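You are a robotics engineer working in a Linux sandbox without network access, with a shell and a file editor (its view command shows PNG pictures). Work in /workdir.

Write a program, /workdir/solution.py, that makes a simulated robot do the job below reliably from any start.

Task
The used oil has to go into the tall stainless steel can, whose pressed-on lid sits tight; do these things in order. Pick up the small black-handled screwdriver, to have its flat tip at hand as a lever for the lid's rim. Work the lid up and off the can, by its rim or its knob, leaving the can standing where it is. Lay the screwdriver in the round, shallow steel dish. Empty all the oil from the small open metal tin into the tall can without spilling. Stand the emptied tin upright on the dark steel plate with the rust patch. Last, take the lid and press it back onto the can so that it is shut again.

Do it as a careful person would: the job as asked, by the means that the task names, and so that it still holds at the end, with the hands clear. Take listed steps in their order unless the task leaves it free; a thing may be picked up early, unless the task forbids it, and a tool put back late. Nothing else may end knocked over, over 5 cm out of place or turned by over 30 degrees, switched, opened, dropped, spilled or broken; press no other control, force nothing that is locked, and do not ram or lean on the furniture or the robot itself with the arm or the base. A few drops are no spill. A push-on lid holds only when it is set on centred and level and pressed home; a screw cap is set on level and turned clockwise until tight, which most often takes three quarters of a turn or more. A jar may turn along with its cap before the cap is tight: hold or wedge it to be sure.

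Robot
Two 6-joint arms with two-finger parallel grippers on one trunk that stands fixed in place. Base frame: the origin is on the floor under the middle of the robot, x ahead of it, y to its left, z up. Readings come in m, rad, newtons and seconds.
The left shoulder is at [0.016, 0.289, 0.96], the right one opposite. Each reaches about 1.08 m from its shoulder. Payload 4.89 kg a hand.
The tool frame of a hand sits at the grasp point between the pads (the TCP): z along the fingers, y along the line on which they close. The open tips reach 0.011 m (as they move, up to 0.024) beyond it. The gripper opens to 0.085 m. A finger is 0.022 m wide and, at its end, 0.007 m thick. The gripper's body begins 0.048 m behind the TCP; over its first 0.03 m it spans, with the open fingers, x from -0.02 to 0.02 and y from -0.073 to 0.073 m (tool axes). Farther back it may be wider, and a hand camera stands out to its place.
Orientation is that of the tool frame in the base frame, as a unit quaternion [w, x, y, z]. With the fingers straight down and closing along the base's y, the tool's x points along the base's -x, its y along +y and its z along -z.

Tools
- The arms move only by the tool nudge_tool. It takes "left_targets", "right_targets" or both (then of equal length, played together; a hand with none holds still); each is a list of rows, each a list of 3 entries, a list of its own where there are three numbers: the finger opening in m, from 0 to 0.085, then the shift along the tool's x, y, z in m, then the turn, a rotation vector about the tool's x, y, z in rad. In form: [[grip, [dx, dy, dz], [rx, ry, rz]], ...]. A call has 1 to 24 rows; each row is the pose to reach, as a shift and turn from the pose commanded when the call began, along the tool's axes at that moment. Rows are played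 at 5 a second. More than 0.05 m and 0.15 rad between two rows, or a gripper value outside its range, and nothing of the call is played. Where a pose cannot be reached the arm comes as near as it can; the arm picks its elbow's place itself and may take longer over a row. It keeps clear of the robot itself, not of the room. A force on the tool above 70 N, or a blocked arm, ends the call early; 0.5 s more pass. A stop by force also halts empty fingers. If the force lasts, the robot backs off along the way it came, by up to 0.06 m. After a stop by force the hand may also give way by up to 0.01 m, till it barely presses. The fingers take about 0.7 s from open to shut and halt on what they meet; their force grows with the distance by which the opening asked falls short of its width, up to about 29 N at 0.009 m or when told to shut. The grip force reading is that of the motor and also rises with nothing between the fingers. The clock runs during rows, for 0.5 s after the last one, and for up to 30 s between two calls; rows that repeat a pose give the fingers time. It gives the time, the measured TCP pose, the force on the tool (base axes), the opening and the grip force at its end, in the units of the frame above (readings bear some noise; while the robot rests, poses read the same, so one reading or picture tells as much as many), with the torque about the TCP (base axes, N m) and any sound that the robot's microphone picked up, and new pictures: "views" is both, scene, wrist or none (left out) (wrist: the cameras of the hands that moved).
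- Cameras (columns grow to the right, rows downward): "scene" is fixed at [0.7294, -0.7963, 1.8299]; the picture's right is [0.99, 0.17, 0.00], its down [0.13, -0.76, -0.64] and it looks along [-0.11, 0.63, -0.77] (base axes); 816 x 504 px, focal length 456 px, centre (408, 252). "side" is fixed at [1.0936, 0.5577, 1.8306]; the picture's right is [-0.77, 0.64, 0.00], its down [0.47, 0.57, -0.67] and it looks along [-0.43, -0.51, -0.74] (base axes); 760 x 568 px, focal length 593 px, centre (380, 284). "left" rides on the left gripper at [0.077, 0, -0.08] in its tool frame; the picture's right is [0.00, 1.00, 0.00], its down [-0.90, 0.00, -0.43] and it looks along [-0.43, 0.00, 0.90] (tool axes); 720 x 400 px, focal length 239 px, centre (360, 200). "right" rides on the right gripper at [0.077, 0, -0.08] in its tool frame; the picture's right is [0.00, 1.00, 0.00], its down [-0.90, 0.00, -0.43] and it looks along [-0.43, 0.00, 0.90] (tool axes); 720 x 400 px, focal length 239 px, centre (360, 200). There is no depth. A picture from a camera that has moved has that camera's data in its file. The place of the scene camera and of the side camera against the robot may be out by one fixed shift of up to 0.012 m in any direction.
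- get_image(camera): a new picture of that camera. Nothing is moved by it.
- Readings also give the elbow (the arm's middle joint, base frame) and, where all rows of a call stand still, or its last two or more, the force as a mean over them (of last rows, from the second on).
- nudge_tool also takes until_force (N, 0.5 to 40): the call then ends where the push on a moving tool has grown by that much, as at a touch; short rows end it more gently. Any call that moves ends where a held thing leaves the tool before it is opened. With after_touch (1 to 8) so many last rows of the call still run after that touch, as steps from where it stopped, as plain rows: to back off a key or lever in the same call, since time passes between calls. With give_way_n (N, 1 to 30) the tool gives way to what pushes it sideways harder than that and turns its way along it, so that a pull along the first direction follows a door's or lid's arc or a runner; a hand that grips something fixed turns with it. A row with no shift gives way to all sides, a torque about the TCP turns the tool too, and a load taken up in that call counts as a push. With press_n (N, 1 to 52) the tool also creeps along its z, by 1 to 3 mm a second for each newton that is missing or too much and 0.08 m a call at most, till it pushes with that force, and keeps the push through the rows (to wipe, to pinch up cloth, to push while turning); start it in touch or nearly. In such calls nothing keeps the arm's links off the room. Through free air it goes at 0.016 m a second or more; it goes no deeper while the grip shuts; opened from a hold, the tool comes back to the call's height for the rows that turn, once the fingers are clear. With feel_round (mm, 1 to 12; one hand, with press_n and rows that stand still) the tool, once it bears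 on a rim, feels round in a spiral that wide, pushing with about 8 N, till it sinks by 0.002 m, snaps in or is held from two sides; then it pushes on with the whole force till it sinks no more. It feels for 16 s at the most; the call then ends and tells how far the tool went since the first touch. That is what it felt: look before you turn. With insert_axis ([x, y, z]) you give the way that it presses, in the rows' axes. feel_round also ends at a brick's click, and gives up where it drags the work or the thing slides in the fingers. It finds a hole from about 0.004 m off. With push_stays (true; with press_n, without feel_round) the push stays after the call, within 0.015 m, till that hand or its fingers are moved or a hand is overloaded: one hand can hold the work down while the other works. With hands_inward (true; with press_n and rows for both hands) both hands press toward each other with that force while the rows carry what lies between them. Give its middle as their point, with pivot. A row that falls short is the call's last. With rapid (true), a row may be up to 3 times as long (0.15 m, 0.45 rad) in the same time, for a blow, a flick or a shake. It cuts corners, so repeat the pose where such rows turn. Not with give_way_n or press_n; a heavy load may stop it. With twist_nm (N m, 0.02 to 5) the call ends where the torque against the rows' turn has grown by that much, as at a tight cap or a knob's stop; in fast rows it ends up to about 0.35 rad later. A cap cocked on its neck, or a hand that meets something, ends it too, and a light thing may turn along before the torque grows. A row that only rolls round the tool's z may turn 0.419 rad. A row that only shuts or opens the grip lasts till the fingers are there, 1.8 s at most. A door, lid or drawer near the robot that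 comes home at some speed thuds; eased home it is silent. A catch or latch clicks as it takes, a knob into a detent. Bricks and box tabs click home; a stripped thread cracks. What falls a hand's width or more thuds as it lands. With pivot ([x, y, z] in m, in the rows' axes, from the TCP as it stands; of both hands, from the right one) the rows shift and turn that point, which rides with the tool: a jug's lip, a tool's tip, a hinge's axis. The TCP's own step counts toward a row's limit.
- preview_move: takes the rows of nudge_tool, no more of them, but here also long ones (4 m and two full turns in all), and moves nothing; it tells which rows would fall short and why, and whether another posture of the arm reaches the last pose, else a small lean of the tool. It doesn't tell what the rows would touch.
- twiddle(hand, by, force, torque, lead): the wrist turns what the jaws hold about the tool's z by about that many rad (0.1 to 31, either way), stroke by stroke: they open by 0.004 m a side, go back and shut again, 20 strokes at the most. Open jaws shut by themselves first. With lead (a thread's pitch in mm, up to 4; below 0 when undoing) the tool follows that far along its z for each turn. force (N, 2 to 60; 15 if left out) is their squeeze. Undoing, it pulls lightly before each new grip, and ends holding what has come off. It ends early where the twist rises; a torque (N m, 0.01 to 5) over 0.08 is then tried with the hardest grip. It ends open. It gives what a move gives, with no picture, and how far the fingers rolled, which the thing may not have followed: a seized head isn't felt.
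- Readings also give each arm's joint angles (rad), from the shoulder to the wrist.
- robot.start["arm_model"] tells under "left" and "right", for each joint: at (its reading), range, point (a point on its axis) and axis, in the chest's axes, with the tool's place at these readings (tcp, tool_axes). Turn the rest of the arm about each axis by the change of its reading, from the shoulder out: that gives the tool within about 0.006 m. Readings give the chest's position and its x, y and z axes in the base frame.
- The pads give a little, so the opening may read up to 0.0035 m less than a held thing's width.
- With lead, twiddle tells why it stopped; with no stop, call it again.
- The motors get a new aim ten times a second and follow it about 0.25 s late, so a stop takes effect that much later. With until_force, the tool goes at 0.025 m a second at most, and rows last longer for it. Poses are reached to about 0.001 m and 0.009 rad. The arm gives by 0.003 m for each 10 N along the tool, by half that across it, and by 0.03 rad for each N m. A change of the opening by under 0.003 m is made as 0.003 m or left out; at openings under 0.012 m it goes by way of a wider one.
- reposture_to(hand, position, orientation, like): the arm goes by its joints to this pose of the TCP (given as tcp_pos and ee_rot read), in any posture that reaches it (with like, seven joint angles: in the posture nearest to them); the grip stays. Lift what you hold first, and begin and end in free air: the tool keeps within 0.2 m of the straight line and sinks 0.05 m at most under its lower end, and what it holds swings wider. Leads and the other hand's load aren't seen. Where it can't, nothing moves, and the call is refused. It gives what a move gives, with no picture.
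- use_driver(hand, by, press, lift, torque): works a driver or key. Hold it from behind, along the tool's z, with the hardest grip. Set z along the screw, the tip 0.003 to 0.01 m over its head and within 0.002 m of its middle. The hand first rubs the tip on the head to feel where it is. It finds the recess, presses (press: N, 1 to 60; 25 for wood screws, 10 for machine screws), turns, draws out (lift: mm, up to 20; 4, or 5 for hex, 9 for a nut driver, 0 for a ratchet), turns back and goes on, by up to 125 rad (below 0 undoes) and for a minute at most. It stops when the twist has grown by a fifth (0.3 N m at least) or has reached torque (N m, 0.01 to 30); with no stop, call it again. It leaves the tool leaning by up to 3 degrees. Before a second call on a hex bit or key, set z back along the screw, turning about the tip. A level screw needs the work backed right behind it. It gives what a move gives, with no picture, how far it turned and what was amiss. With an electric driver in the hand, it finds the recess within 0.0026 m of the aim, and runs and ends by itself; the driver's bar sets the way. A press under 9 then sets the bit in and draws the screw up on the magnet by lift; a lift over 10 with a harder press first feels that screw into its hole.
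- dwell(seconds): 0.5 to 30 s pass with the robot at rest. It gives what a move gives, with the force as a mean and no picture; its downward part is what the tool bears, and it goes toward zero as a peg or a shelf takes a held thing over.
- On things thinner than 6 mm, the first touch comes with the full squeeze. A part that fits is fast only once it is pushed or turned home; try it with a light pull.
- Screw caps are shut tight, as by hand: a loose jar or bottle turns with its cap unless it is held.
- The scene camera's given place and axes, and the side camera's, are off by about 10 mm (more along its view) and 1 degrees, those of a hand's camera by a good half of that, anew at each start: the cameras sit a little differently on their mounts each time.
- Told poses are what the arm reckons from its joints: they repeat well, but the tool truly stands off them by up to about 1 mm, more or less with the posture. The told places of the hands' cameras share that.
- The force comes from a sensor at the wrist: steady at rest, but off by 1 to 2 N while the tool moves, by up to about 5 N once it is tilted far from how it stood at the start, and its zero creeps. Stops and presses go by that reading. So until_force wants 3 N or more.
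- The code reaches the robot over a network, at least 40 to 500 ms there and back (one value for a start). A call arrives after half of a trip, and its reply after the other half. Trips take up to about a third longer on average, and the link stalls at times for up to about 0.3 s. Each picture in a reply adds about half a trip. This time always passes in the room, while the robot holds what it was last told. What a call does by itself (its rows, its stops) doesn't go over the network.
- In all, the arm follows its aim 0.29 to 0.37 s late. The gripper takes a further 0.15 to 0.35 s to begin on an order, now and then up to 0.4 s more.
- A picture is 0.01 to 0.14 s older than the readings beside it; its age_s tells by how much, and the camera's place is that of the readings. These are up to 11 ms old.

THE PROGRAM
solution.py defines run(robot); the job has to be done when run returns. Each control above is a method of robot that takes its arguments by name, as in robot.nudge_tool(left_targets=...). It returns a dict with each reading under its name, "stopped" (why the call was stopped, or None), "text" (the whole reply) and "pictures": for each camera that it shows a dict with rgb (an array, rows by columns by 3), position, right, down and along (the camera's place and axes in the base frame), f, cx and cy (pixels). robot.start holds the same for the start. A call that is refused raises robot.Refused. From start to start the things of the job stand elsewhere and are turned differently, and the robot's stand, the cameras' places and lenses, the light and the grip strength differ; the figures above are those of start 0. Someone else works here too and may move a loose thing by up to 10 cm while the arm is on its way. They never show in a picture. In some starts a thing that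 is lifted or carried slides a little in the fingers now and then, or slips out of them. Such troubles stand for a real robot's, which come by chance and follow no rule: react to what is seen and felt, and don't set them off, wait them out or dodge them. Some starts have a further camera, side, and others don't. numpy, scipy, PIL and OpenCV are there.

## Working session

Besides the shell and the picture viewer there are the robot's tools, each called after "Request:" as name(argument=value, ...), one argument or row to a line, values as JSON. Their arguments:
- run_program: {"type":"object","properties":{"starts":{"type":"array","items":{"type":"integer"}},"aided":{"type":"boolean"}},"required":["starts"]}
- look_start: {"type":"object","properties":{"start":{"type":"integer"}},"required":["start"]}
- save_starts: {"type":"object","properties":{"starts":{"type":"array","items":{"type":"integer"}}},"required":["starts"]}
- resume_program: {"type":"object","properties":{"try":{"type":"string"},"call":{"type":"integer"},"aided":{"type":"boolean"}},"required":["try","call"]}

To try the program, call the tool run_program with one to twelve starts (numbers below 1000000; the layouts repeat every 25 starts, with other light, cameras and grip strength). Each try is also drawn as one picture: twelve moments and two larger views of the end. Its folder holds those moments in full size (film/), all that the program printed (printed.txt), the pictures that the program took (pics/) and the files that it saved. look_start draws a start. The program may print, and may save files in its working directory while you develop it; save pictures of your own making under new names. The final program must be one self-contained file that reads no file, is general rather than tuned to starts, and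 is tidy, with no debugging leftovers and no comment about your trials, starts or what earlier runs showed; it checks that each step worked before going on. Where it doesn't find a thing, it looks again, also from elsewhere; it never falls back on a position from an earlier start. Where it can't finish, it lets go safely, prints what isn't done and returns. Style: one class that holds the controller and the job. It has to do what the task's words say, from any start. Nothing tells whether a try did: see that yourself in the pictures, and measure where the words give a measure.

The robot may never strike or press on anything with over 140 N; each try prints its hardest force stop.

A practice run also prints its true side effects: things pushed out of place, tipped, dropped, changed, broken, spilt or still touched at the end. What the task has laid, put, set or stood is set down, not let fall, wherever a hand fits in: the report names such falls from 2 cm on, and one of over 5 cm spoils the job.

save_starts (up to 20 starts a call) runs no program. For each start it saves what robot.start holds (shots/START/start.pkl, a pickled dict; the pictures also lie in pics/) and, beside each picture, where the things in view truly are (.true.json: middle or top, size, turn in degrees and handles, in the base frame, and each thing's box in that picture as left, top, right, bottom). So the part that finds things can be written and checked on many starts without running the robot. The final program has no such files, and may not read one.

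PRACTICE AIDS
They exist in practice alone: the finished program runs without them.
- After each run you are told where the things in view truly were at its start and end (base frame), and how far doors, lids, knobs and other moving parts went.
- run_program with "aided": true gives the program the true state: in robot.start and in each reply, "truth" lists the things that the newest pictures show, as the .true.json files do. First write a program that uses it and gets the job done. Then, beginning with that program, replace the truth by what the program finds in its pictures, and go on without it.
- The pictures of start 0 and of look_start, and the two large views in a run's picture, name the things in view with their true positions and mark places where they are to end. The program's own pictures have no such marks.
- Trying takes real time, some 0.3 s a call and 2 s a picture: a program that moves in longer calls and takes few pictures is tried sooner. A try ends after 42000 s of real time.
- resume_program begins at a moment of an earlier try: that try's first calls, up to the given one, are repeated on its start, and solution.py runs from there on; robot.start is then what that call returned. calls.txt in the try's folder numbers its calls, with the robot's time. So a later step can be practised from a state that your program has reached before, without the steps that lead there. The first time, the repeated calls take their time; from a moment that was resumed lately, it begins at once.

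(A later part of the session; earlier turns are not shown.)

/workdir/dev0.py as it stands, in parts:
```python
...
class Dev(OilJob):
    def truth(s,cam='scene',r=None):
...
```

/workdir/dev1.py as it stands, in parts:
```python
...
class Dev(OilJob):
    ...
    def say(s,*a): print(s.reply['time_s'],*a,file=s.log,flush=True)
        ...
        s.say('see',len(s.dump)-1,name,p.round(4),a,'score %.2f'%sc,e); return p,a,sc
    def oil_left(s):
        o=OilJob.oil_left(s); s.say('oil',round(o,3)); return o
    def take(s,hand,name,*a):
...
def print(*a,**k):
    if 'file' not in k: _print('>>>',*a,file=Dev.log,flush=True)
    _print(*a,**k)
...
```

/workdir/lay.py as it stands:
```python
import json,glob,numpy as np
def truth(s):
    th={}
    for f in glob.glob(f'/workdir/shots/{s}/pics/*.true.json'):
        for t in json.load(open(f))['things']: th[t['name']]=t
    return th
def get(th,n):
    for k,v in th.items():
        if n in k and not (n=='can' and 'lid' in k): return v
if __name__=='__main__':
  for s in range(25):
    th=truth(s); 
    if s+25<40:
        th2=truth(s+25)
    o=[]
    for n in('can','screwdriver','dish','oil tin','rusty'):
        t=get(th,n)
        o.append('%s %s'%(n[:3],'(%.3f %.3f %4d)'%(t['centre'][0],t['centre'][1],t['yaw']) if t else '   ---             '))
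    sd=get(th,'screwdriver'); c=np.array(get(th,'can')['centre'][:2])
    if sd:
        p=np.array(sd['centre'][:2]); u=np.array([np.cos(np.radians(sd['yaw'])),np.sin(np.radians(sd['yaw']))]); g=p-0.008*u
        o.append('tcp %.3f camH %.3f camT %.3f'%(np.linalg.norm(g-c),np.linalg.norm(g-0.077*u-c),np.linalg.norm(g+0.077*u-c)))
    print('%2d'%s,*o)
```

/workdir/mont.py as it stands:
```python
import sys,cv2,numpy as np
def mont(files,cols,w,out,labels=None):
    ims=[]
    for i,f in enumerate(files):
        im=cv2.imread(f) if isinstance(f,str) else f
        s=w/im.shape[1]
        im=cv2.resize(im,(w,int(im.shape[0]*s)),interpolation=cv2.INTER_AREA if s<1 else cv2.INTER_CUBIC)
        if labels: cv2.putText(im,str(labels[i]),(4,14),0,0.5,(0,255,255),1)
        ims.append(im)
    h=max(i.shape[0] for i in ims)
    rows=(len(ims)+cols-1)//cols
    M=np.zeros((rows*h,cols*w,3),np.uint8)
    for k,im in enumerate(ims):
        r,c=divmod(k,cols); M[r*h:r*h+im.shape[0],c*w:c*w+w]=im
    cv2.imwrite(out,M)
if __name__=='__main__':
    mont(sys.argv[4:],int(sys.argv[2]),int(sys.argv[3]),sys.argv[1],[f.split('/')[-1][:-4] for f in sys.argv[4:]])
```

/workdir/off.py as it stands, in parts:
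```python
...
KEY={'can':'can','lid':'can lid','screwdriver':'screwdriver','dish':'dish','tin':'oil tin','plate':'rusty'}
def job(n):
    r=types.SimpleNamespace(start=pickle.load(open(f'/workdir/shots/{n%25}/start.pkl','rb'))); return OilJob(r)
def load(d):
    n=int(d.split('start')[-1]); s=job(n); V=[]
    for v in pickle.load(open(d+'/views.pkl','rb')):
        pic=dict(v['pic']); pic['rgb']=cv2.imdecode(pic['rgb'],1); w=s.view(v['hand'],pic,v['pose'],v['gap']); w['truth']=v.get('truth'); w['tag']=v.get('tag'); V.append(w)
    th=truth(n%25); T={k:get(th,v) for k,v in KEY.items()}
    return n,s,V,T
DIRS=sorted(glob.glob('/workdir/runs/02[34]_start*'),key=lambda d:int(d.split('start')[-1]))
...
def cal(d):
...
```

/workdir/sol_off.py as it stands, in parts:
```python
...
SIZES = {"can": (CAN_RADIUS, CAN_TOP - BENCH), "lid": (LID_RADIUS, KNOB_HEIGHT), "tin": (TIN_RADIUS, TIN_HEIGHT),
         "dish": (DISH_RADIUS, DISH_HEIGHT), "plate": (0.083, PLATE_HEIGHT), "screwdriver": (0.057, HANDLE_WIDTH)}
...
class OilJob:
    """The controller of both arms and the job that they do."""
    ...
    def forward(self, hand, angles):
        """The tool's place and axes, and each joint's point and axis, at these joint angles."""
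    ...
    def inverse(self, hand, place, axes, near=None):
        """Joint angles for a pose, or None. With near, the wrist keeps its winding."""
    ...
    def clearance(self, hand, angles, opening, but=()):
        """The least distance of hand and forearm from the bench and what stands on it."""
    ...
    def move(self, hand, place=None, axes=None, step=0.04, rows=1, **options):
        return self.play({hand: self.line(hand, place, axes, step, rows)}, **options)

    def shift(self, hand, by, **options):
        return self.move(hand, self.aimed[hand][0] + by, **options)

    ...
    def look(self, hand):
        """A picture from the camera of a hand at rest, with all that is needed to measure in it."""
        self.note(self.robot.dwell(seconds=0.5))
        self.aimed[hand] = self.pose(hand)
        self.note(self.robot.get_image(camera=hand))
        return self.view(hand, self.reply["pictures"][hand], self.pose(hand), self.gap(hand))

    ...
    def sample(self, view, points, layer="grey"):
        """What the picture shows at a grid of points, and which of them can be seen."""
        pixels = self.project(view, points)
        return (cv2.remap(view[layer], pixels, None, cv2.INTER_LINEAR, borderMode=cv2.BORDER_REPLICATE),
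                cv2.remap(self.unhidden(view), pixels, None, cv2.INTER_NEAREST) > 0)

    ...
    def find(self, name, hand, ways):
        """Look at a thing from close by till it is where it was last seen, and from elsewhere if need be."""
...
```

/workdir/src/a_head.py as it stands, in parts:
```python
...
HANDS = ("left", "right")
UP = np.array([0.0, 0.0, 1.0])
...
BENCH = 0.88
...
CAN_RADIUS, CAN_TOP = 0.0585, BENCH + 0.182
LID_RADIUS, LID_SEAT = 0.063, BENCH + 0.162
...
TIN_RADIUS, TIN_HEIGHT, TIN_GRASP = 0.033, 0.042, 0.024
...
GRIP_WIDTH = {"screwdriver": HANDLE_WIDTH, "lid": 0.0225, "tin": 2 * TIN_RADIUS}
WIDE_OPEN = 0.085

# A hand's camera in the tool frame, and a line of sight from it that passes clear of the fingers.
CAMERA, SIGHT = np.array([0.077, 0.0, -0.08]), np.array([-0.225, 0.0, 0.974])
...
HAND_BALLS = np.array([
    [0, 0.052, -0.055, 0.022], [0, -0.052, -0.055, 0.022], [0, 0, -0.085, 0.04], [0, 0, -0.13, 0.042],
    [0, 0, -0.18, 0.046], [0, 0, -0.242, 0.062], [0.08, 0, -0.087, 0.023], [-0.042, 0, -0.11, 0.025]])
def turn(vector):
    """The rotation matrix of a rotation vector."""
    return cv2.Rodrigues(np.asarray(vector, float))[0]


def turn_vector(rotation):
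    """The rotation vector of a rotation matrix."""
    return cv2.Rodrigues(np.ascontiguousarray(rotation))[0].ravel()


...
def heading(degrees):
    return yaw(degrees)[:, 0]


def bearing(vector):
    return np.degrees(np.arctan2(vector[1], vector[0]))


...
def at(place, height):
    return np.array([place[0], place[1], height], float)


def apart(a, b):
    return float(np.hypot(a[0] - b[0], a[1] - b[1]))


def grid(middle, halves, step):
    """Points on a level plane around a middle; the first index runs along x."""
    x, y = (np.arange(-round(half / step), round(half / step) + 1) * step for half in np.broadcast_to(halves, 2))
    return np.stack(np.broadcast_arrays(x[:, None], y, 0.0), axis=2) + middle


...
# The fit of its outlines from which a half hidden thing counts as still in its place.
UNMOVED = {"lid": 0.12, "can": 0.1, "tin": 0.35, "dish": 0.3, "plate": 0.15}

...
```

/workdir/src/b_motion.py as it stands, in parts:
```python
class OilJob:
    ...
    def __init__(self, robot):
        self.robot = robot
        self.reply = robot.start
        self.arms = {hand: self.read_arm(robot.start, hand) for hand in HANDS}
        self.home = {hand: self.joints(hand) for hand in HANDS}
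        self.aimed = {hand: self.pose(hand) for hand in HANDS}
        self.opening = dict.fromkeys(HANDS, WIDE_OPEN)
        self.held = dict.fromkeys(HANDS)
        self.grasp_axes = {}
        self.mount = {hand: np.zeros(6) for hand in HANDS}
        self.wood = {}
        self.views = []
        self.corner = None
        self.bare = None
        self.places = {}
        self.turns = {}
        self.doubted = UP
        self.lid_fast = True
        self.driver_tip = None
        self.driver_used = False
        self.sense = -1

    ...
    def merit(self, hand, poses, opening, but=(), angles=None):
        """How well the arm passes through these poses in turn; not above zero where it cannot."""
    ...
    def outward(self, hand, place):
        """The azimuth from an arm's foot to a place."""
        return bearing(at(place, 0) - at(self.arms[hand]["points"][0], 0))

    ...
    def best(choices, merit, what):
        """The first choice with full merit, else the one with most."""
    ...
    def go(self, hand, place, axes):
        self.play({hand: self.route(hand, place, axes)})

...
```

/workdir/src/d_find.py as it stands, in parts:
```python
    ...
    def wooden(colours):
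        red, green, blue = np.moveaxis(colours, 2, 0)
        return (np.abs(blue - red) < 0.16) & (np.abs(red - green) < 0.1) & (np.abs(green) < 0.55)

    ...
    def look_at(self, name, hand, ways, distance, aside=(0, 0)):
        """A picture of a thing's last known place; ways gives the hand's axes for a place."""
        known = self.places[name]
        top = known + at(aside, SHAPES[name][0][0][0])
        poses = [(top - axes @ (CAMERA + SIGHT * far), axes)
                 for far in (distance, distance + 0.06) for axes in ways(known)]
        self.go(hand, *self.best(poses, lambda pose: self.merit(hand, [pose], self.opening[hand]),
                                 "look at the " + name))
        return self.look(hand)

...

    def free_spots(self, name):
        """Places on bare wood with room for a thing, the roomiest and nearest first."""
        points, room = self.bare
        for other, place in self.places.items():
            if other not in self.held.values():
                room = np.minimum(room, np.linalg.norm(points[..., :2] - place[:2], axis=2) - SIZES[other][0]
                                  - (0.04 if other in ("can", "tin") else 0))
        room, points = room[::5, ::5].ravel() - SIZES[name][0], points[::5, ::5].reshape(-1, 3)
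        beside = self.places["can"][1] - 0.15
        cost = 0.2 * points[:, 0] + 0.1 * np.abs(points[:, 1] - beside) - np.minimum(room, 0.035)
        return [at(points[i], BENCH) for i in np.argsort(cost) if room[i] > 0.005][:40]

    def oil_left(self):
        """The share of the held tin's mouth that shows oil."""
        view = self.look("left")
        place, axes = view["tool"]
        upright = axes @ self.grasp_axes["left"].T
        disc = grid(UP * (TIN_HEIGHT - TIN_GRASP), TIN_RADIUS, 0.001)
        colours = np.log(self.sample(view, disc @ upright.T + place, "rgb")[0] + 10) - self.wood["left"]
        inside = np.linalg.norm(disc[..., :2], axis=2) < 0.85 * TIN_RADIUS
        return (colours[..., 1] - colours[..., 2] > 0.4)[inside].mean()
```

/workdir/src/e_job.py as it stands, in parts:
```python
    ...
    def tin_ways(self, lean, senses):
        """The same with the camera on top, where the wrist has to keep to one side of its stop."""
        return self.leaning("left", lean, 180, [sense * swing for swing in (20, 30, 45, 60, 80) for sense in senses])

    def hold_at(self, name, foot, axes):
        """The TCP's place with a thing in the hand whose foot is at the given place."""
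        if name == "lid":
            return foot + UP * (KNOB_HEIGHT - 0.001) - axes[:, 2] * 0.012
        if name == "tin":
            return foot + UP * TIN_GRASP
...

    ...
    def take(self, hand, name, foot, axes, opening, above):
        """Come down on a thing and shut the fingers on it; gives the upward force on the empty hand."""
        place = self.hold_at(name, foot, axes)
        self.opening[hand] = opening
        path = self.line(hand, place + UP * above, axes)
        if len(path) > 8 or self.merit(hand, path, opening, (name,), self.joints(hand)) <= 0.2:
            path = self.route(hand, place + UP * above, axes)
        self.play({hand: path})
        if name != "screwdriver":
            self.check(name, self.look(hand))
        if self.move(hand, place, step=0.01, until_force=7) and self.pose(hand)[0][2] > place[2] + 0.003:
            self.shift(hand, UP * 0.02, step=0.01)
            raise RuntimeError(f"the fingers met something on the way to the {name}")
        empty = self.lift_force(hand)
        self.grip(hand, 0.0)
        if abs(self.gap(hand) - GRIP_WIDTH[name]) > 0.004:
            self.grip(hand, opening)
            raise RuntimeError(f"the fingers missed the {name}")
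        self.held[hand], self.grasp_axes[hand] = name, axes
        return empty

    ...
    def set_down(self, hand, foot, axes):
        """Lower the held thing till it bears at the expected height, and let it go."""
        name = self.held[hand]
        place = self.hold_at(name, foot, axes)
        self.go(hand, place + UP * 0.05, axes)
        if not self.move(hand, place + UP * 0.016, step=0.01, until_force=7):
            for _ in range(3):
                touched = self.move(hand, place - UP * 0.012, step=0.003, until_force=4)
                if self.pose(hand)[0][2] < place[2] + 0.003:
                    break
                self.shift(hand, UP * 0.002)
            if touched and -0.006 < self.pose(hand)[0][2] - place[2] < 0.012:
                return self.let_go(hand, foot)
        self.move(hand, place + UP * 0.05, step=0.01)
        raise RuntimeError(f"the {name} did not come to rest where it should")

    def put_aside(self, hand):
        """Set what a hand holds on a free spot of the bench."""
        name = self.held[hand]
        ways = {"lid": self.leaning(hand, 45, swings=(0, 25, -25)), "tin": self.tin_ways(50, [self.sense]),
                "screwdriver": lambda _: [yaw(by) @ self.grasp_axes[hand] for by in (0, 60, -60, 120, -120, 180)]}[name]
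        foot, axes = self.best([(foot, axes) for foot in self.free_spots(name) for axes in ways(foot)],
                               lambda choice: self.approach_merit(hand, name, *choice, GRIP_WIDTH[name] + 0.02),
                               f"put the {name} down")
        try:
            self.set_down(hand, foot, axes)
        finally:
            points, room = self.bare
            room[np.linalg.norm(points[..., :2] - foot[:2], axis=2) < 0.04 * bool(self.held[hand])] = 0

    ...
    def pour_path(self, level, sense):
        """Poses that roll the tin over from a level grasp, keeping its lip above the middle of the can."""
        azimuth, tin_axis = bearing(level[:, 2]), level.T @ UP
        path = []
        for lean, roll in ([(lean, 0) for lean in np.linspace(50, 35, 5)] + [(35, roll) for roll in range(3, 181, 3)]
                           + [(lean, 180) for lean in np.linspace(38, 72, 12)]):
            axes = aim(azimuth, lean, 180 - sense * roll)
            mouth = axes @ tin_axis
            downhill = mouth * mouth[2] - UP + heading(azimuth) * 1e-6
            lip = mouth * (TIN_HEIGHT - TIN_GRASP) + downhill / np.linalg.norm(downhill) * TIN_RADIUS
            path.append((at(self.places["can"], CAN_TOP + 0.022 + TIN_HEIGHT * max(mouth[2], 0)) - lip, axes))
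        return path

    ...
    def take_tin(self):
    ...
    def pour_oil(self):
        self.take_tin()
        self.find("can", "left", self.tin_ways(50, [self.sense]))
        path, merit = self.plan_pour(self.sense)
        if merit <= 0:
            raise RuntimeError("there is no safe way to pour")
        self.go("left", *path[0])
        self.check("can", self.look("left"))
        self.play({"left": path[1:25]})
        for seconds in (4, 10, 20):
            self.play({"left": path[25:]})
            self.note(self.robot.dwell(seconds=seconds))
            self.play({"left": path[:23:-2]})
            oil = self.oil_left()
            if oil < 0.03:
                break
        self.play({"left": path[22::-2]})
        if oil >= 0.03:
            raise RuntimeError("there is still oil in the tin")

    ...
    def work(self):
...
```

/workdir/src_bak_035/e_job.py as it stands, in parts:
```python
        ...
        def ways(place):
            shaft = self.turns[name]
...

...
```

View /workdir/v/a.png

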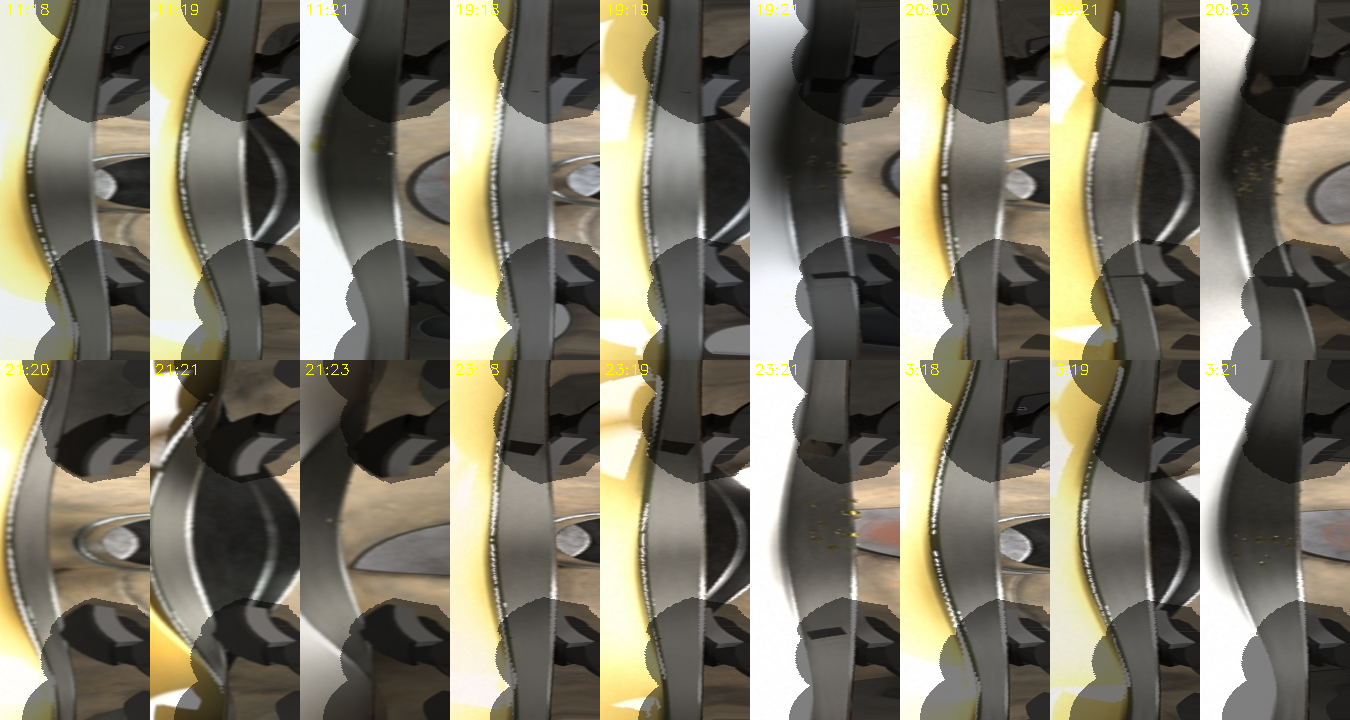

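```bash
cd /workdir && python3 lay.py | cut -c1-135; python3 - <<'E'
from off import *
for n in range(25):
    s=job(n); print(n,s.arms['left']['points'][0].round(3),s.arms['right']['points'][0].round(3),end=' | ')
print(s.arms['left']['points'],s.arms['left']['range'],s.arms['left']['at'])
print(DIRS)
E
```

```text
 0 can (0.851 0.011   83) scr (0.696 -0.101   99) dis (0.757 -0.436 -166) oil (0.725 0.203 -106) rus (0.752 0.380   12) tcp 0.195 camH 
 1 can (0.689 0.021    3) scr (0.633 -0.141  -12) dis (0.799 -0.501    0) oil (0.579 0.173  166) rus (0.599 0.387  -73) tcp 0.173 camH 
 2 can (0.804 0.100   -8) scr (0.764 -0.205  144) dis (0.749 -0.534 -166) oil (0.727 0.278  -26) rus (0.817 0.539   74) tcp 0.312 camH 
 3 can (0.710 0.010 -106) scr (0.610 -0.340   40) dis (0.621 -0.497 -121) oil (0.621 0.227   53) rus (0.683 0.390   27) tcp 0.371 camH 
 4 can (0.706 0.235 -139) scr (0.664 -0.060 -173) dis (0.699 -0.345  125) oil (0.617 0.039   22) rus (0.651 0.422 -146) tcp 0.296 camH 
 5 can (0.649 -0.092   47) scr (0.578 -0.289  -85) dis (0.686 -0.280   81) oil (0.674 0.133   49) rus (0.624 0.413   42) tcp 0.202 camH
 6 can (0.733 0.110  -11) scr (0.642 -0.138  151) dis (0.765 -0.448   25) oil (0.694 0.376   27) rus (0.657 0.560   87) tcp 0.266 camH 
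 7 can (0.743 -0.019 -138) scr (0.680 -0.138   20) dis (0.702 -0.391   45) oil (0.758 0.187  -89) rus (0.711 0.383  172) tcp 0.141 camH
 8 can (0.794 0.124   20) scr (0.658 -0.043  125) dis (0.651 -0.238  152) oil (0.605 0.040   -1) rus (0.700 0.447   45) tcp 0.218 camH 
 9 can (0.799 0.018  170) scr (0.742 -0.104  -16) dis (0.779 -0.432 -120) oil (0.733 0.192  -17) rus (0.754 0.520  -66) tcp 0.136 camH 
10 can (0.796 0.160   10) scr (0.740 -0.075   57) dis (0.730 -0.347   80) oil (0.644 0.247   32) rus (0.815 0.513  -74) tcp 0.249 camH 
11 can (0.736 -0.017   35) scr (0.701 -0.187  -60) dis (0.744 -0.345   11) oil (0.696 0.154  155) rus (0.749 0.507  -95) tcp 0.168 camH
12 can (0.790 -0.003  -72) scr (0.695 -0.218 -162) dis (0.759 -0.519  -48) oil (0.709 0.207 -169) rus (0.687 0.549   20) tcp 0.230 camH
13 can (0.774 -0.010  -78) scr (0.698 -0.159  -95) dis (0.693 -0.343 -156) oil (0.647 0.195   64) rus (0.703 0.503   49) tcp 0.160 camH
14 can (0.884 0.038  175) scr (0.719 -0.207   97) dis (0.757 -0.433  139) oil (0.720 0.074   96) rus (0.811 0.405  -41) tcp 0.301 camH 
15 can (0.779 -0.039  138) scr (0.741 -0.317 -142) dis (0.725 -0.534  114) oil (0.647 0.178   96) rus (0.768 0.328   22) tcp 0.275 camH
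16 can (0.720 0.070   97) scr (0.684 -0.093   41) dis (0.728 -0.388  -32) oil (0.587 0.318  152) rus (0.609 0.523   51) tcp 0.173 camH 
17 can (0.768 -0.029   -2) scr (0.718 -0.194  -36) dis (0.718 -0.378  -38) oil (0.593 0.006  120) rus (0.672 0.283 -121) tcp 0.170 camH
18 can (0.759 0.044 -136) scr (0.727 -0.240  -60) dis (0.693 -0.472   91) oil (0.612 0.069 -157) rus (0.701 0.337    8) tcp 0.279 camH 
19 can (0.751 0.034   83) scr (0.701 -0.125  -35) dis (0.776 -0.362   78) oil (0.817 0.271  -15) rus (0.731 0.574   77) tcp 0.164 camH 
20 can (0.775 0.071   65) scr (0.701 -0.106  -29) dis (0.773 -0.248  -26) oil (0.748 0.211   70) rus (0.783 0.361   84) tcp 0.191 camH 
21 can (0.810 0.115  100) scr (0.730 -0.107  168) dis (0.817 -0.452  104) oil (0.715 0.241  -66) rus (0.843 0.368  -71) tcp 0.235 camH 
22 can (0.816 -0.134   76) scr (0.699 -0.319  138) dis (0.713 -0.461   84) oil (0.633 0.100 -111) rus (0.770 0.338  170) tcp 0.220 camH
23 can (0.791 -0.005   83) scr (0.634 -0.241  -31) dis (0.808 -0.503  132) oil (0.642 0.067 -153) rus (0.739 0.320 -160) tcp 0.284 camH
24 can (0.804 0.091   78) scr (0.648 -0.086  116) dis (0.620 -0.516   86) oil (0.602 0.088  156) rus (0.604 0.451   57) tcp 0.239 camH 
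0 [0.06 0.42 0.96] [ 0.06 -0.42  0.96] | 1 [0.06 0.42 0.96] [ 0.06 -0.42  0.96] | 2 [0.06 0.42 0.96] [ 0.06 -0.42  0.96] | 3 [0.06 0.42 0.96] [ 0.06 -0.42  0.96] | 4 [0.06 0.42 0.96] [ 0.06 -0.42  0.96] | 5 [0.06 0.42 0.96] [ 0.06 -0.42  0.96] | 6 [0.06 0.42 0.96] [ 0.06 -0.42  0.96] | 7 [0.06 0.42 0.96] [ 0.06 -0.42  0.96] | 8 [0.06 0.42 0.96] [ 0.06 -0.42  0.96] | 9 [0.06 0.42 0.96] [ 0.06 -0.42  0.96] | 10 [0.06 0.42 0.96] [ 0.06 -0.42  0.96] | 11 [0.06 0.42 0.96] [ 0.06 -0.42  0.96] | 12 [0.06 0.42 0.96] [ 0.06 -0.42  0.96] | 13 [0.06 0.42 0.96] [ 0.06 -0.42  0.96] | 14 [0.06 0.42 0.96] [ 0.06 -0.42  0.96] | 15 [0.06 0.42 0.96] [ 0.06 -0.42  0.96] | 16 [0.06 0.42 0.96] [ 0.06 -0.42  0.96] | 17 [0.06 0.42 0.96] [ 0.06 -0.42  0.96] | 18 [0.06 0.42 0.96] [ 0.06 -0.42  0.96] | 19 [0.06 0.42 0.96] [ 0.06 -0.42  0.96] | 20 [0.06 0.42 0.96] [ 0.06 -0.42  0.96] | 21 [0.06 0.42 0.96] [ 0.06 -0.42  0.96] | 22 [0.06 0.42 0.96] [ 0.06 -0.42  0.96] | 23 [0.06 0.42 0.96] [ 0.06 -0.42  0.96] | 24 [0.06 0.42 0.96] [ 0.06 -0.42  0.96] | [[ 0.0602  0.42    0.96  ]
 [ 0.0048  0.2936  0.96  ]
 [-0.0004  0.4389  1.3803]
 [ 0.321   0.2979  1.5549]
 [ 0.2699  0.1816  1.5549]
 [ 0.3615  0.1415  1.4548]] [[-2.9671  2.9671]
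 [-1.6581  1.9548]
 [ 0.0349  2.8623]
 [-1.1519  4.7648]
 [-2.9671  2.9671]
 [-3.0543  3.0543]] [ 0.4131 -0.149   1.2582  1.1086  1.571   0.4129]
['/workdir/runs/023_start0', '/workdir/runs/024_start1', '/workdir/runs/024_start3', '/workdir/runs/024_start4', '/workdir/runs/024_start5', '/workdir/runs/024_start8', '/workdir/runs/024_start11', '/workdir/runs/024_start14', '/workdir/runs/024_start17', '/workdir/runs/024_start19', '/workdir/runs/024_start22']
```

```bash
cd /workdir && cp -r src src_bak_039 && python3 - <<'E'
import re
def sub(f,a,b):
    t=open(f).read(); assert t.count(a)==1,(f,a,t.count(a)); open(f,'w').write(t.replace(a,b))
sub('src/a_head.py','"can": 0.1, "tin"','"can": 0.45, "tin"')
sub('src/b_motion.py','''        self.grasp_axes = {}
''','''        self.grasp_axes = {}
        self.sag = {}
''')
sub('src/d_find.py','''        poses = [(top - axes @ (CAMERA + SIGHT * far), axes)
                 for far in (distance, distance + 0.06) for axes in ways(known)]
        self.go(hand, *self.best(poses, lambda pose: self.merit(hand, [pose], self.opening[hand]),
                                 "look at the " + name))
''','''        flatter = heading(self.outward(hand, known) - 90) * 0.17 * (self.held[hand] != "tin")
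        poses = [(top - axes @ (CAMERA + SIGHT * far), axes) for more in range(3) for far in (distance, distance + 0.06)
                 for axes in turn(flatter * more) @ ways(known)]
        self.go(hand, *self.best(poses, lambda pose: self.merit(hand, [pose], self.opening[hand]),
                                 "look at the " + name))
''')
sub('src/d_find.py','''    def free_spots(self, name):
        """Places on bare wood with room for a thing, the roomiest and nearest first."""
''','''    def free_spots(self, name, hand):
        """Places on bare wood with room for a thing and clear of the other arm, the roomiest and nearest first."""
''')
sub('src/d_find.py','''        beside = self.places["can"][1] - 0.15
        cost = 0.2 * points[:, 0] + 0.1 * np.abs(points[:, 1] - beside) - np.minimum(room, 0.035)
        return [at(points[i], BENCH) for i in np.argsort(cost) if room[i] > 0.005][:40]
''','''        beside = np.abs(points[:, 1] - (self.places["can"][1] - 0.15))
        cost = 0.2 * points[:, 0] + 0.1 * beside - np.minimum(room, 0.035)
        usable = (room > 0.005) & (points[:, 1] * (1 if hand == "left" else -1) > -0.28)
        spots = []
        for i in np.argsort(cost):
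            if usable[i] and all(apart(points[i], spot) > 0.025 for spot in spots):
                spots.append(at(points[i], BENCH))
        return spots
''')
sub('src/d_find.py','''    def oil_left(self):
        """The share of the held tin's mouth that shows oil."""
        view = self.look("left")
        place, axes = view["tool"]
        upright = axes @ self.grasp_axes["left"].T
        disc = grid(UP * (TIN_HEIGHT - TIN_GRASP), TIN_RADIUS, 0.001)
        colours = np.log(self.sample(view, disc @ upright.T + place, "rgb")[0] + 10) - self.wood["left"]
        inside = np.linalg.norm(disc[..., :2], axis=2) < 0.85 * TIN_RADIUS
        return (colours[..., 1] - colours[..., 2] > 0.4)[inside].mean()
''','''    def in_mouth(self, view):
        """The shares of the held tin's mouth that show oil, and of its far side that show the bench instead."""
        place, axes = view["tool"]
        disc = grid(UP * (TIN_HEIGHT - TIN_GRASP), TIN_RADIUS, 0.001)
        points = disc @ self.grasp_axes["left"] @ axes.T + place
        colours = np.log(self.sample(view, points, "rgb")[0] + 10) - self.wood["left"]
        inside = np.linalg.norm(disc[..., :2], axis=2) < 0.85 * TIN_RADIUS
        far = disc @ heading(bearing(self.grasp_axes["left"][:, 2])) > 0.68 * TIN_RADIUS
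        return (colours[..., 1] - colours[..., 2] > 0.4)[inside].mean(), self.wooden(colours)[inside & far].mean()
''')
E
cat > sag3.py <<'E'
from off import *
import os
for d in sorted(glob.glob('runs/03[159]_start*')):
    if not os.path.exists(d+'/views.pkl'): continue
    try: n,s,V,T=cal(d)
    except Exception as e: print(d,e); continue
    o=[]
    for i,v in enumerate(V):
        if v['hand']=='left' and abs(v['gap']-0.065)<0.003 and abs(v['tool'][1][2,1])<0.1:
            s.grasp_axes['left']=v['tool'][1]
            o.append('%d: %.2f %.2f |'%(i,*s.in_mouth(v)))
    if o: print(d[5:],*o)
E
python3 sag3.py
```

```text
031_start10 18: 0.06 0.04 | 20: 0.00 0.00 |
031_start12 18: 0.06 0.07 | 22: 0.00 0.00 |
031_start13 16: 0.08 0.00 | 18: 0.00 0.07 |
031_start4 16: 0.00 0.00 | 18: 0.00 0.00 |
031_start6 16: 0.04 0.01 | 18: 0.00 0.00 |
031_start8 16: 0.05 0.00 | 18: 0.00 0.00 |
031_start9 16: 0.08 0.00 | 18: 0.00 0.00 |
035_start14 19: 0.09 0.01 | 21: 0.00 0.00 |
035_start15 19: 0.05 0.03 | 21: 0.00 0.00 |
035_start16 22: 0.01 0.00 | 24: 0.00 0.00 |
035_start17 19: 0.01 0.00 | 21: 0.00 0.00 |
035_start18 23: 0.00 0.02 | 25: 0.00 0.00 |
035_start2 19: 0.02 0.31 | 21: 0.00 0.00 |
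035_start23 19: 0.00 0.00 | 21: 0.00 0.00 |
035_start7 19: 0.04 0.08 | 21: 0.00 0.02 |
039_start11 18: 0.05 0.00 | 19: 0.04 0.07 | 21: 0.00 0.00 |
039_start19 18: 0.00 0.00 | 19: 0.00 0.00 | 21: 0.00 0.00 |
039_start20 20: 0.04 0.15 | 21: 0.11 0.00 | 23: 0.00 0.26 | 27: 0.00 0.33 |
039_start21 20: 0.04 0.88 | 21: 0.16 0.00 | 23: 0.00 0.66 | 24: 0.00 0.64 | 25: 0.00 0.69 | 26: 0.00 0.64 | 27: 0.00 0.67 |
039_start23 18: 0.00 0.02 | 19: 0.01 0.00 | 21: 0.00 0.00 |
039_start3 18: 0.01 0.00 | 19: 0.04 0.00 | 21: 0.00 0.00 |
```

```bash
cd /workdir && python3 - <<'E'
def sub(f,a,b):
    t=open(f).read(); assert t.count(a)==1,(f,a,t.count(a)); open(f,'w').write(t.replace(a,b))
f='src/e_job.py'
sub(f,'''        self.held[hand], self.grasp_axes[hand] = name, axes
''','''        self.held[hand], self.grasp_axes[hand], self.sag[hand] = name, axes, 0.0
''')
sub(f,'''        """Lower the held thing till it bears at the expected height, and let it go."""
        name = self.held[hand]
        place = self.hold_at(name, foot, axes)
        self.go(hand, place + UP * 0.05, axes)
        if not self.move(hand, place + UP * 0.016, step=0.01, until_force=7):
            for _ in range(3):
                touched = self.move(hand, place - UP * 0.012, step=0.003, until_force=4)
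                if self.pose(hand)[0][2] < place[2] + 0.003:
                    break
                self.shift(hand, UP * 0.002)
            if touched and -0.006 < self.pose(hand)[0][2] - place[2] < 0.012:
                return self.let_go(hand, foot)
        self.move(hand, place + UP * 0.05, step=0.01)
''','''        """Lower the held thing till it bears and let it go; an early touch counts once it is known to have slid."""
        name = self.held[hand]
        place = self.hold_at(name, foot, axes)
        self.go(hand, place + UP * 0.05, axes)
        self.move(hand, place + UP * (0.016 + self.sag[hand]), step=0.01, until_force=7)
        heights = [np.inf]
        for _ in range(3):
            touched = self.move(hand, place - UP * 0.012, step=0.003, until_force=4)
            heights.append(self.pose(hand)[0][2] - place[2])
            if heights[-1] < 0.003 or heights[-2] - heights[-1] < 0.002:
                break
            self.shift(hand, UP * 0.002)
        if touched and -0.006 < heights[-1] < self.sag[hand] + 0.012:
            return self.let_go(hand, foot)
        self.sag[hand] = np.clip(heights[-1], 0, MOST_SAG)
        self.move(hand, place + UP * 0.05, step=0.01)
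''')
sub(f,'''        foot, axes = self.best([(foot, axes) for foot in self.free_spots(name) for axes in ways(foot)],
''','''        spots = [self.places[name]] * (name == "tin") + self.free_spots(name, hand)
        foot, axes = self.best([(foot, axes) for foot in spots for axes in ways(foot)],
''')
sub(f,'''            path.append((at(self.places["can"], CAN_TOP + 0.022 + TIN_HEIGHT * max(mouth[2], 0)) - lip, axes))
''','''            height = CAN_TOP + 0.022 + (TIN_HEIGHT + MOST_SAG - 0.008) * max(mouth[2], 0)
            path.append((at(self.places["can"], height) - lip, axes))
''')
sub(f,'''        self.take_tin()
        self.find("can", "left", self.tin_ways(50, [self.sense]))
        path, merit''','''        for taken_anew in (False, True):
            self.take_tin()
            self.find("can", "left", self.tin_ways(50, [self.sense]))
            if taken_anew or self.in_mouth(self.look("left"))[1] < 0.55:
                break
            self.sag["left"] = MOST_SAG
            self.put_aside("left")
        path, merit''')
sub(f,'oil = self.oil_left()','oil = self.in_mouth(self.look("left"))[0]')
sub('src/a_head.py','WIDE_OPEN = 0.085\n','WIDE_OPEN, MOST_SAG = 0.085, 0.03\n')
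sub('dev1.py','''    def oil_left(s):
        o=OilJob.oil_left(s); s.say('oil',round(o,3)); return o''','''    def in_mouth(s,v):
        o=OilJob.in_mouth(s,v); s.say('oil,wood',np.round(o,3)); return o''')
E
cat > chain.py <<'E'
"offline planning chain with truth in place of vision"
from off import *
import inspect,os,copy
from scipy.spatial.transform import Rotation as Rot
class Refused(Exception): pass
class Fake:
    Refused=Refused
    def __init__(s): s.start=pickle.load(open('/workdir/shots/0/start.pkl','rb'))
class Sim(OilJob):
    def setup(s,T,bare,corner):
        s.T=T; s.q={h:s.home[h] for h in HANDS}; s.p=dict(s.aimed); s.bare0=bare; s.corner=corner; s.msg=[]; s.near=(9,''); s.clear=(9,''); s.rows=0; s.wood={h:0 for h in HANDS}
    def pose(s,h): return s.p[h] if hasattr(s,'p') else OilJob.pose(s,h)
    def joints(s,h): return s.q[h] if hasattr(s,'q') else OilJob.joints(s,h)
    def gap(s,h): return GRIP_WIDTH[s.taking] if s.opening[h]==0 else s.opening[h]
    def note(s,r): pass
    def lift_force(s,h): return 0
    def take(s,hand,name,*a): s.taking=name; return OilJob.take(s,hand,name,*a)
    def let_go(s,hand,foot):
        n=s.held[hand]; s.T[n]=(foot-(heading(s.T[n][1])*0.0085 if n=='screwdriver' else 0),s.T[n][1]); OilJob.let_go(s,hand,foot)
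    def look(s,h): return None
    def check(s,*a): pass
    def in_mouth(s,v): return 0,0
    def locate(s,name,views,middle,halves): return s.T[name][0],s.T[name][1],1.0
    def map_bench(s,v): s.bare=s.bare0[0],s.bare0[1].copy()
    def lever_once(s,*a): OilJob.lever_once(s,*a); s.lid_fast=False
    def best(s,choices,merit,what):
        c=OilJob.best(choices,merit,what); m=merit(c)
        if m<0.5: s.msg.append('tight %s %.2f'%(what,m))
        return c
    def plan_pour(s,sense):
        p,m=OilJob.plan_pour(s,sense)
        if s.held['left'] and m<0.5: s.msg.append('tight pour %.2f'%m)
        return p,m
    def balls(s,h):
        place,axes,pts,_=s.forward(h,s.q[h])
        c=[HAND_BALLS[:,:3]@axes.T+place,[place],np.linspace(pts[2],pts[3],6),[pts[4]]]; r=np.r_[HAND_BALLS[:,3],0.02,[0.06]*7]
        return np.vstack(c),r
    def play(s,paths,**k):
        st=[f.function for f in inspect.stack(0)[1:7]]; who=next((f for f in st if f not in('move','shift','go','grip','<dictcomp>')),''); touch=k.get('until_force')==4
        n=max(map(len,paths.values()))
        if touch: n=max(1,n-(1 if who=='shut_can' else 4))
        if who=='shut_can' and touch: s.lid_fast=True
        bad=0
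        for i in range(n):
            for h,p in paths.items():
                pl,R=p[min(i,len(p)-1)]
                assert np.linalg.norm(pl-s.p[h][0])<0.0501 and np.linalg.norm(turn_vector(R@s.p[h][1].T))<0.1501,(who,pl-s.p[h][0])
                q=s.inverse(h,pl,R,s.q[h]); s.p[h]=s.aimed[h]=(pl,R)
                if q is None:
                    bad+=1
                    if i==n-1:
                        q=s.inverse(h,pl,R); s.msg.append('UNREACH end %s %s'%(who,h))
                        if q is not None: s.q[h]=q
                else:
                    s.q[h]=q
                    if 'go' in st[:2] or who in('take','survey'):
                        c=s.clearance(h,q,s.opening[h] or 0.02,tuple(s.T) if who=='survey' else ('screwdriver',)+(('lid','can') if who=='pry_lid' and pl[2]<1.1 else ()))
                        s.clear=min(s.clear,(round(c,3),who+' '+h))
            if i%2==0 and who not in('pry_lid','lever_once'):
                (a,ra),(b,rb)=s.balls('left'),s.balls('right')
                s.near=min(s.near,(round((np.linalg.norm(a[:,None]-b,axis=2)-ra[:,None]-rb).min(),3),who))
        if bad: s.msg.append('off-path %s %s %d'%(who,'/'.join(paths),bad))
        s.rows+=n
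        return touch
Fake.dwell=lambda s,seconds:None
def things(n):
    th=truth(n); T={}
    for k,v in KEY.items():
        t=get(th,v); c=np.array(t['centre']); T[k]=(at(c,LID_SEAT if k=='lid' else BENCH)-(heading(t['yaw'])*0.0165 if k=='screwdriver' else 0),t['yaw'])
    return T
def maps():
    try: return pickle.load(open('maps.pkl','rb'))
    except FileNotFoundError: pass
    M={}
    for d in sorted(glob.glob('runs/0[23]*_start*'),reverse=True):
        n=int(d.split('start')[-1])%25
        if n not in M and os.path.exists(d+'/views.pkl'):
            try: _,s,V,T=cal(d); M[n]=(s.bare,s.corner)
            except Exception as e: pass
    pickle.dump(M,open('maps.pkl','wb')); return M
def go(T,bare,corner,tag):
    s=Sim(Fake()); s.setup(T,bare,corner)
    import builtins,sol_off
    sol_off.print=lambda *a:s.msg.append(a[0]) if 'is done' not in a[0] else None
    t=time.time(); s.work()
    m=list(dict.fromkeys(s.msg))
    print(tag,'rows',s.rows,'near %.3f %s'%s.near,'clr %.3f %s'%s.clear,'%.0fs'%(time.time()-t),'|',' | '.join(m),flush=True); return s
if __name__=='__main__':
    M=maps(); print(sorted(M))
    for n in map(int,sys.argv[1:]) if sys.argv[1:] else range(25):
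        go(things(n),*M.get(n,M[0]),'%2d'%n)
E
time python3 chain.py
```

```text
[0, 1, 2, 3, 4, 5, 6, 7, 8, 9, 10, 11, 12, 13, 14, 15, 16, 17, 18, 19, 20, 21, 22, 23]
 0 rows 796 near 0.177 look_at clr -0.008 take left 1s | 
 1 rows 813 near 0.177 look_at clr -0.008 take left 1s | 
 2 rows 789 near 0.169 look_at clr -0.008 take left 1s | 
 3 rows 794 near 0.183 look_at clr -0.008 take left 1s | 
 4 rows 856 near 0.173 look_at clr -0.008 take left 1s | 
 5 rows 832 near 0.188 look_at clr -0.008 take left 1s | 
 6 rows 798 near 0.169 look_at clr -0.008 take left 1s | 
 7 rows 807 near 0.184 look_at clr -0.008 take left 1s | 
 8 rows 778 near 0.169 look_at clr -0.008 take left 1s | 
 9 rows 827 near 0.178 look_at clr -0.008 take left 1s | 
10 rows 782 near 0.169 look_at clr -0.008 take left 1s | 
11 rows 894 near 0.184 look_at clr -0.008 take left 1s | 
12 rows 911 near 0.177 look_at clr -0.008 take left 1s | 
13 rows 831 near 0.141 look_at clr -0.008 take left 1s | 
14 rows 796 near 0.154 look_at clr -0.008 take left 1s | 
15 rows 887 near 0.185 look_at clr -0.008 take left 1s | 
16 rows 819 near 0.146 look_at clr -0.008 take left 1s | 
17 rows 827 near 0.156 rest clr -0.008 take left 1s | 
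18 rows 818 near 0.176 look_at clr -0.008 take left 1s | 
19 rows 832 near 0.176 look_at clr -0.008 take left 1s | 
20 rows 844 near 0.169 look_at clr -0.008 take left 1s | 
21 rows 799 near 0.169 look_at clr -0.008 take left 1s | 
22 rows 787 near 0.191 look_at clr -0.008 take left 1s | 
23 rows 822 near 0.177 look_at clr -0.008 take left 1s | 
24 rows 793 near 0.169 look_at clr -0.008 take left 1s | 
real	0m34.313s
user	0m34.138s
sys	0m0.356s
```

```bash
cd /workdir && sed -i "s/else ('screwdriver',)+/else ('screwdriver',)+((s.taking,) if who=='take' else ())+/" chain.py && cat > rnd.py <<'E'
from chain import *
M=maps()
def layout(k):
    g=np.random.default_rng(k); m=int(g.integers(24)); bare,corner=M[m]; x0=corner[0]
    R={'can':(0.1,0.32,-0.16,0.26),'screwdriver':(0.03,0.22,-0.4,0.0),'dish':(0.085,0.26,-0.58,-0.2),'tin':(0.045,0.27,-0.02,0.4),'plate':(0.07,0.28,0.26,0.6)}
    while 1:
        T={n:(np.array([x0+g.uniform(a,b),g.uniform(c,d),BENCH]),g.uniform(-180,180)) for n,(a,b,c,d) in R.items()}
        if all(apart(T[a][0],T[b][0])>SIZES[a][0]+SIZES[b][0]+(0.04 if 'tin' in(a,b) else 0.005) for a,b in itertools.combinations(T,2)) and T['can'][0][0]<0.9: break
    T['lid']=(at(T['can'][0],LID_SEAT),0)
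    return T,bare,corner
if __name__=='__main__':
  for k in range(int(sys.argv[1]),int(sys.argv[2])):
    T,bare,corner=layout(k)
    go(T,bare,corner,'%3d '%k+' '.join('%s(%.2f %.2f)'%(n[0],*T[n][0][:2]) for n in T if n!='lid'))
E
python3 - <<'E'
from chain import *
M=maps()
print([ (round(M[n][1][0],2), round(things(n)['can'][0][0]-M[n][1][0],2)) for n in M])
E
(python3 rnd.py 0 80 > /tmp/r1.txt 2>&1 & python3 rnd.py 80 160 > /tmp/r2.txt 2>&1; wait); cat /tmp/r1.txt /tmp/r2.txt | grep -v '| $' | cut -c1-330; cat /tmp/r[12].txt | awk '{print $15,$16,$1}' | sort -n | head -5; cat /tmp/r[12].txt | awk '{print $18,$19,$20,$1}' | sort -n | head -12
```

```text
[(np.float64(0.55), np.float64(0.1)), (np.float64(0.55), np.float64(0.16)), (np.float64(0.6), np.float64(0.19)), (np.float64(0.6), np.float64(0.22)), (np.float64(0.65), np.float64(0.16)), (np.float64(0.6), np.float64(0.18)), (np.float64(0.6), np.float64(0.15)), (np.float64(0.6), np.float64(0.14)), (np.float64(0.6), np.float64(0.14)), (np.float64(0.6), np.float64(0.2)), (np.float64(0.55), np.float64(0.21)), (np.float64(0.55), np.float64(0.22)), (np.float64(0.55), np.float64(0.17)), (np.float64(0.6), np.float64(0.18)), (np.float64(0.65), np.float64(0.24)), (np.float64(0.6), np.float64(0.2)), (np.float64(0.55), np.float64(0.24)), (np.float64(0.6), np.float64(0.13)), (np.float64(0.55), np.float64(0.15)), (np.float64(0.6), np.float64(0.17)), (np.float64(0.6), np.float64(0.19)), (np.float64(0.6), np.float64(0.2)), (np.float64(0.55), np.float64(0.14)), (np.float64(0.65), np.float64(0.2))]
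Traceback (most recent call last):
  File "/workdir/rnd.py", line 14, in <module>
    go(T,bare,corner,'%3d '%k+' '.join('%s(%.2f %.2f)'%(n[0],*T[n][0][:2]) for n in T if n!='lid'))
    ~~^^^^^^^^^^^^^^^^^^^^^^^^^^^^^^^^^^^^^^^^^^^^^^^^^^^^^^^^^^^^^^^^^^^^^^^^^^^^^^^^^^^^^^^^^^^^^
  File "/workdir/chain.py", line 85, in go
    t=time.time(); s.work()
                   ~~~~~~^^
  File "/workdir/sol_off.py", line 1075, in work
    steps[0][0]()
    ~~~~~~~~~~~^^
  File "/workdir/sol_off.py", line 999, in pour_oil
    self.take_tin()
    ~~~~~~~~~~~~~^^
  File "/workdir/sol_off.py", line 991, in take_tin
    foot = self.find("tin", "left", self.tin_ways(20, senses))
  File "/workdir/sol_off.py", line 671, in find
    view = self.look_at(name, hand, ways, distance, aside)
  File "/workdir/sol_off.py", line 658, in look_at
    for axes in turn(flatter * more) @ ways(known)]
                ~~~~~~~~~~~~~~~~~~~~~^~~~~~~~~~~~~
ValueError: matmul: Input operand 1 has a mismatch in its core dimension 0, with gufunc signature (n?,k),(k,m?)->(n?,m?) (size 0 is different from 3)
 80 c(0.79 0.23) s(0.71 -0.23) d(0.86 -0.22) t(0.92 0.15) p(0.79 0.53) rows 621 near 0.176 look_at clr 0.016 take left 2s | Trouble with pouring the oil: there is no safe way to take the tin. | Not done: pouring the oil, standing the tin on the plate, shutting the can.
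Traceback (most recent call last):
  File "/workdir/rnd.py", line 14, in <module>
    go(T,bare,corner,'%3d '%k+' '.join('%s(%.2f %.2f)'%(n[0],*T[n][0][:2]) for n in T if n!='lid'))
    ~~^^^^^^^^^^^^^^^^^^^^^^^^^^^^^^^^^^^^^^^^^^^^^^^^^^^^^^^^^^^^^^^^^^^^^^^^^^^^^^^^^^^^^^^^^^^^^
  File "/workdir/chain.py", line 85, in go
    t=time.time(); s.work()
                   ~~~~~~^^
  File "/workdir/sol_off.py", line 1075, in work
    steps[0][0]()
    ~~~~~~~~~~~^^
  File "/workdir/sol_off.py", line 999, in pour_oil
    self.take_tin()
    ~~~~~~~~~~~~~^^
  File "/workdir/sol_off.py", line 991, in take_tin
    foot = self.find("tin", "left", self.tin_ways(20, senses))
  File "/workdir/sol_off.py", line 671, in find
    view = self.look_at(name, hand, ways, distance, aside)
  File "/workdir/sol_off.py", line 658, in look_at
    for axes in turn(flatter * more) @ ways(known)]
                ~~~~~~~~~~~~~~~~~~~~~^~~~~~~~~~~~~
ValueError: matmul: Input operand 1 has a mismatch in its core dimension 0, with gufunc signature (n?,k),(k,m?)->(n?,m?) (size 0 is different from 3)
  File
  File
  File
  File
  File
   File
   File
   File
   File
   File
   File
   File
   File
   File
   File
   File
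   File
```

```bash
cd /workdir && python3 - <<'E'
def sub(f,a,b):
    t=open(f).read(); assert t.count(a)==1,(f,a,t.count(a)); open(f,'w').write(t.replace(a,b))
sub('src/d_find.py','''        poses = [(top - axes @ (CAMERA + SIGHT * far), axes) for more in range(3) for far in (distance, distance + 0.06)
                 for axes in turn(flatter * more) @ ways(known)]
''','''        poses = [(top - axes @ (CAMERA + SIGHT * far), axes) for more in range(3) for far in (distance, distance + 0.06)
                 for axes in (turn(flatter * more) @ way for way in ways(known))]
''')
E
cat > pm.py <<'E'
from chain import *
s=Sim(Fake())
ys=np.arange(-0.24,0.33,0.04)
print('      ',*['%11.2f'%y for y in ys])
for x in np.arange(0.62,0.95,0.04):
    o=[]
    for y in ys:
        s.places={'can':np.array([x,y,BENCH])}
        o.append('%5.1f/%5.1f'%(s.plan_pour(-1)[1],s.plan_pour(1)[1]))
    print('%.2f  '%x,*o)
E
python3 pm.py
```

```text
             -0.24       -0.20       -0.16       -0.12       -0.08       -0.04        0.00        0.04        0.08        0.12        0.16        0.20        0.24        0.28        0.32
0.62     1.0/  1.0   1.0/  1.0   1.0/  1.0   1.0/  1.0   1.0/  1.0   1.0/  1.0   1.0/  1.0   1.0/  1.0   1.0/  1.0   1.0/  1.0   1.0/  1.0   1.0/  1.0   1.0/  1.0   1.0/  1.0   1.0/  1.0
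0.66     1.0/  1.0   1.0/  1.0   1.0/  1.0   1.0/  1.0   1.0/  1.0   1.0/  1.0   1.0/  1.0   1.0/  1.0   1.0/  1.0   1.0/  1.0   1.0/  1.0   1.0/  1.0   1.0/  1.0   1.0/  1.0   1.0/  1.0
0.70     1.0/  0.9   1.0/  1.0   1.0/  1.0   1.0/  1.0   1.0/  1.0   1.0/  1.0   1.0/  1.0   1.0/  1.0   1.0/  1.0   1.0/  1.0   1.0/  1.0   1.0/  1.0   1.0/  1.0   1.0/  1.0   1.0/  1.0
0.74    -1.0/ -1.0   1.0/  0.8   1.0/  1.0   1.0/  1.0   1.0/  1.0   1.0/  1.0   1.0/  1.0   1.0/  1.0   1.0/  1.0   1.0/  1.0   1.0/  1.0   1.0/  1.0   1.0/  1.0   1.0/  1.0   1.0/  1.0
0.78    -1.0/ -1.0  -1.0/ -1.0   1.0/  0.4   1.0/  1.0   1.0/  1.0   1.0/  1.0   1.0/  1.0   1.0/  1.0   1.0/  1.0   1.0/  1.0   1.0/  1.0   1.0/  1.0   1.0/  1.0   1.0/  1.0   1.0/  1.0
0.82    -1.0/ -1.0  -1.0/ -1.0  -1.0/ -1.0   1.0/  0.3   1.0/  1.0   1.0/  1.0   1.0/  1.0   1.0/  1.0   1.0/  1.0   1.0/  1.0   1.0/  1.0   1.0/  1.0   1.0/  1.0   1.0/  1.0   1.0/  1.0
0.86    -1.0/ -1.0  -1.0/ -1.0  -1.0/ -1.0  -1.0/ -1.0   0.2/  0.0   1.0/  0.6   1.0/  1.0   1.0/  1.0   1.0/  1.0   1.0/  1.0   1.0/  1.0   1.0/  1.0   1.0/  1.0   1.0/  1.0   1.0/  1.0
0.90    -1.0/ -1.0  -1.0/ -1.0  -1.0/ -1.0  -1.0/ -1.0  -1.0/ -1.0  -1.0/ -1.0   0.6/  0.3   1.0/  0.7   1.0/  1.0   1.0/  1.0   1.0/  1.0   1.0/  1.0   1.0/  1.0   1.0/  1.0   1.0/  1.0
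0.94    -1.0/ -1.0  -1.0/ -1.0  -1.0/ -1.0  -1.0/ -1.0  -1.0/ -1.0  -1.0/ -1.0  -1.0/ -1.0  -1.0/ -1.0   0.2/  0.1   1.0/  0.3   1.0/  1.0   1.0/  1.0   1.0/  1.0   1.0/  1.0   1.0/  1.0
```

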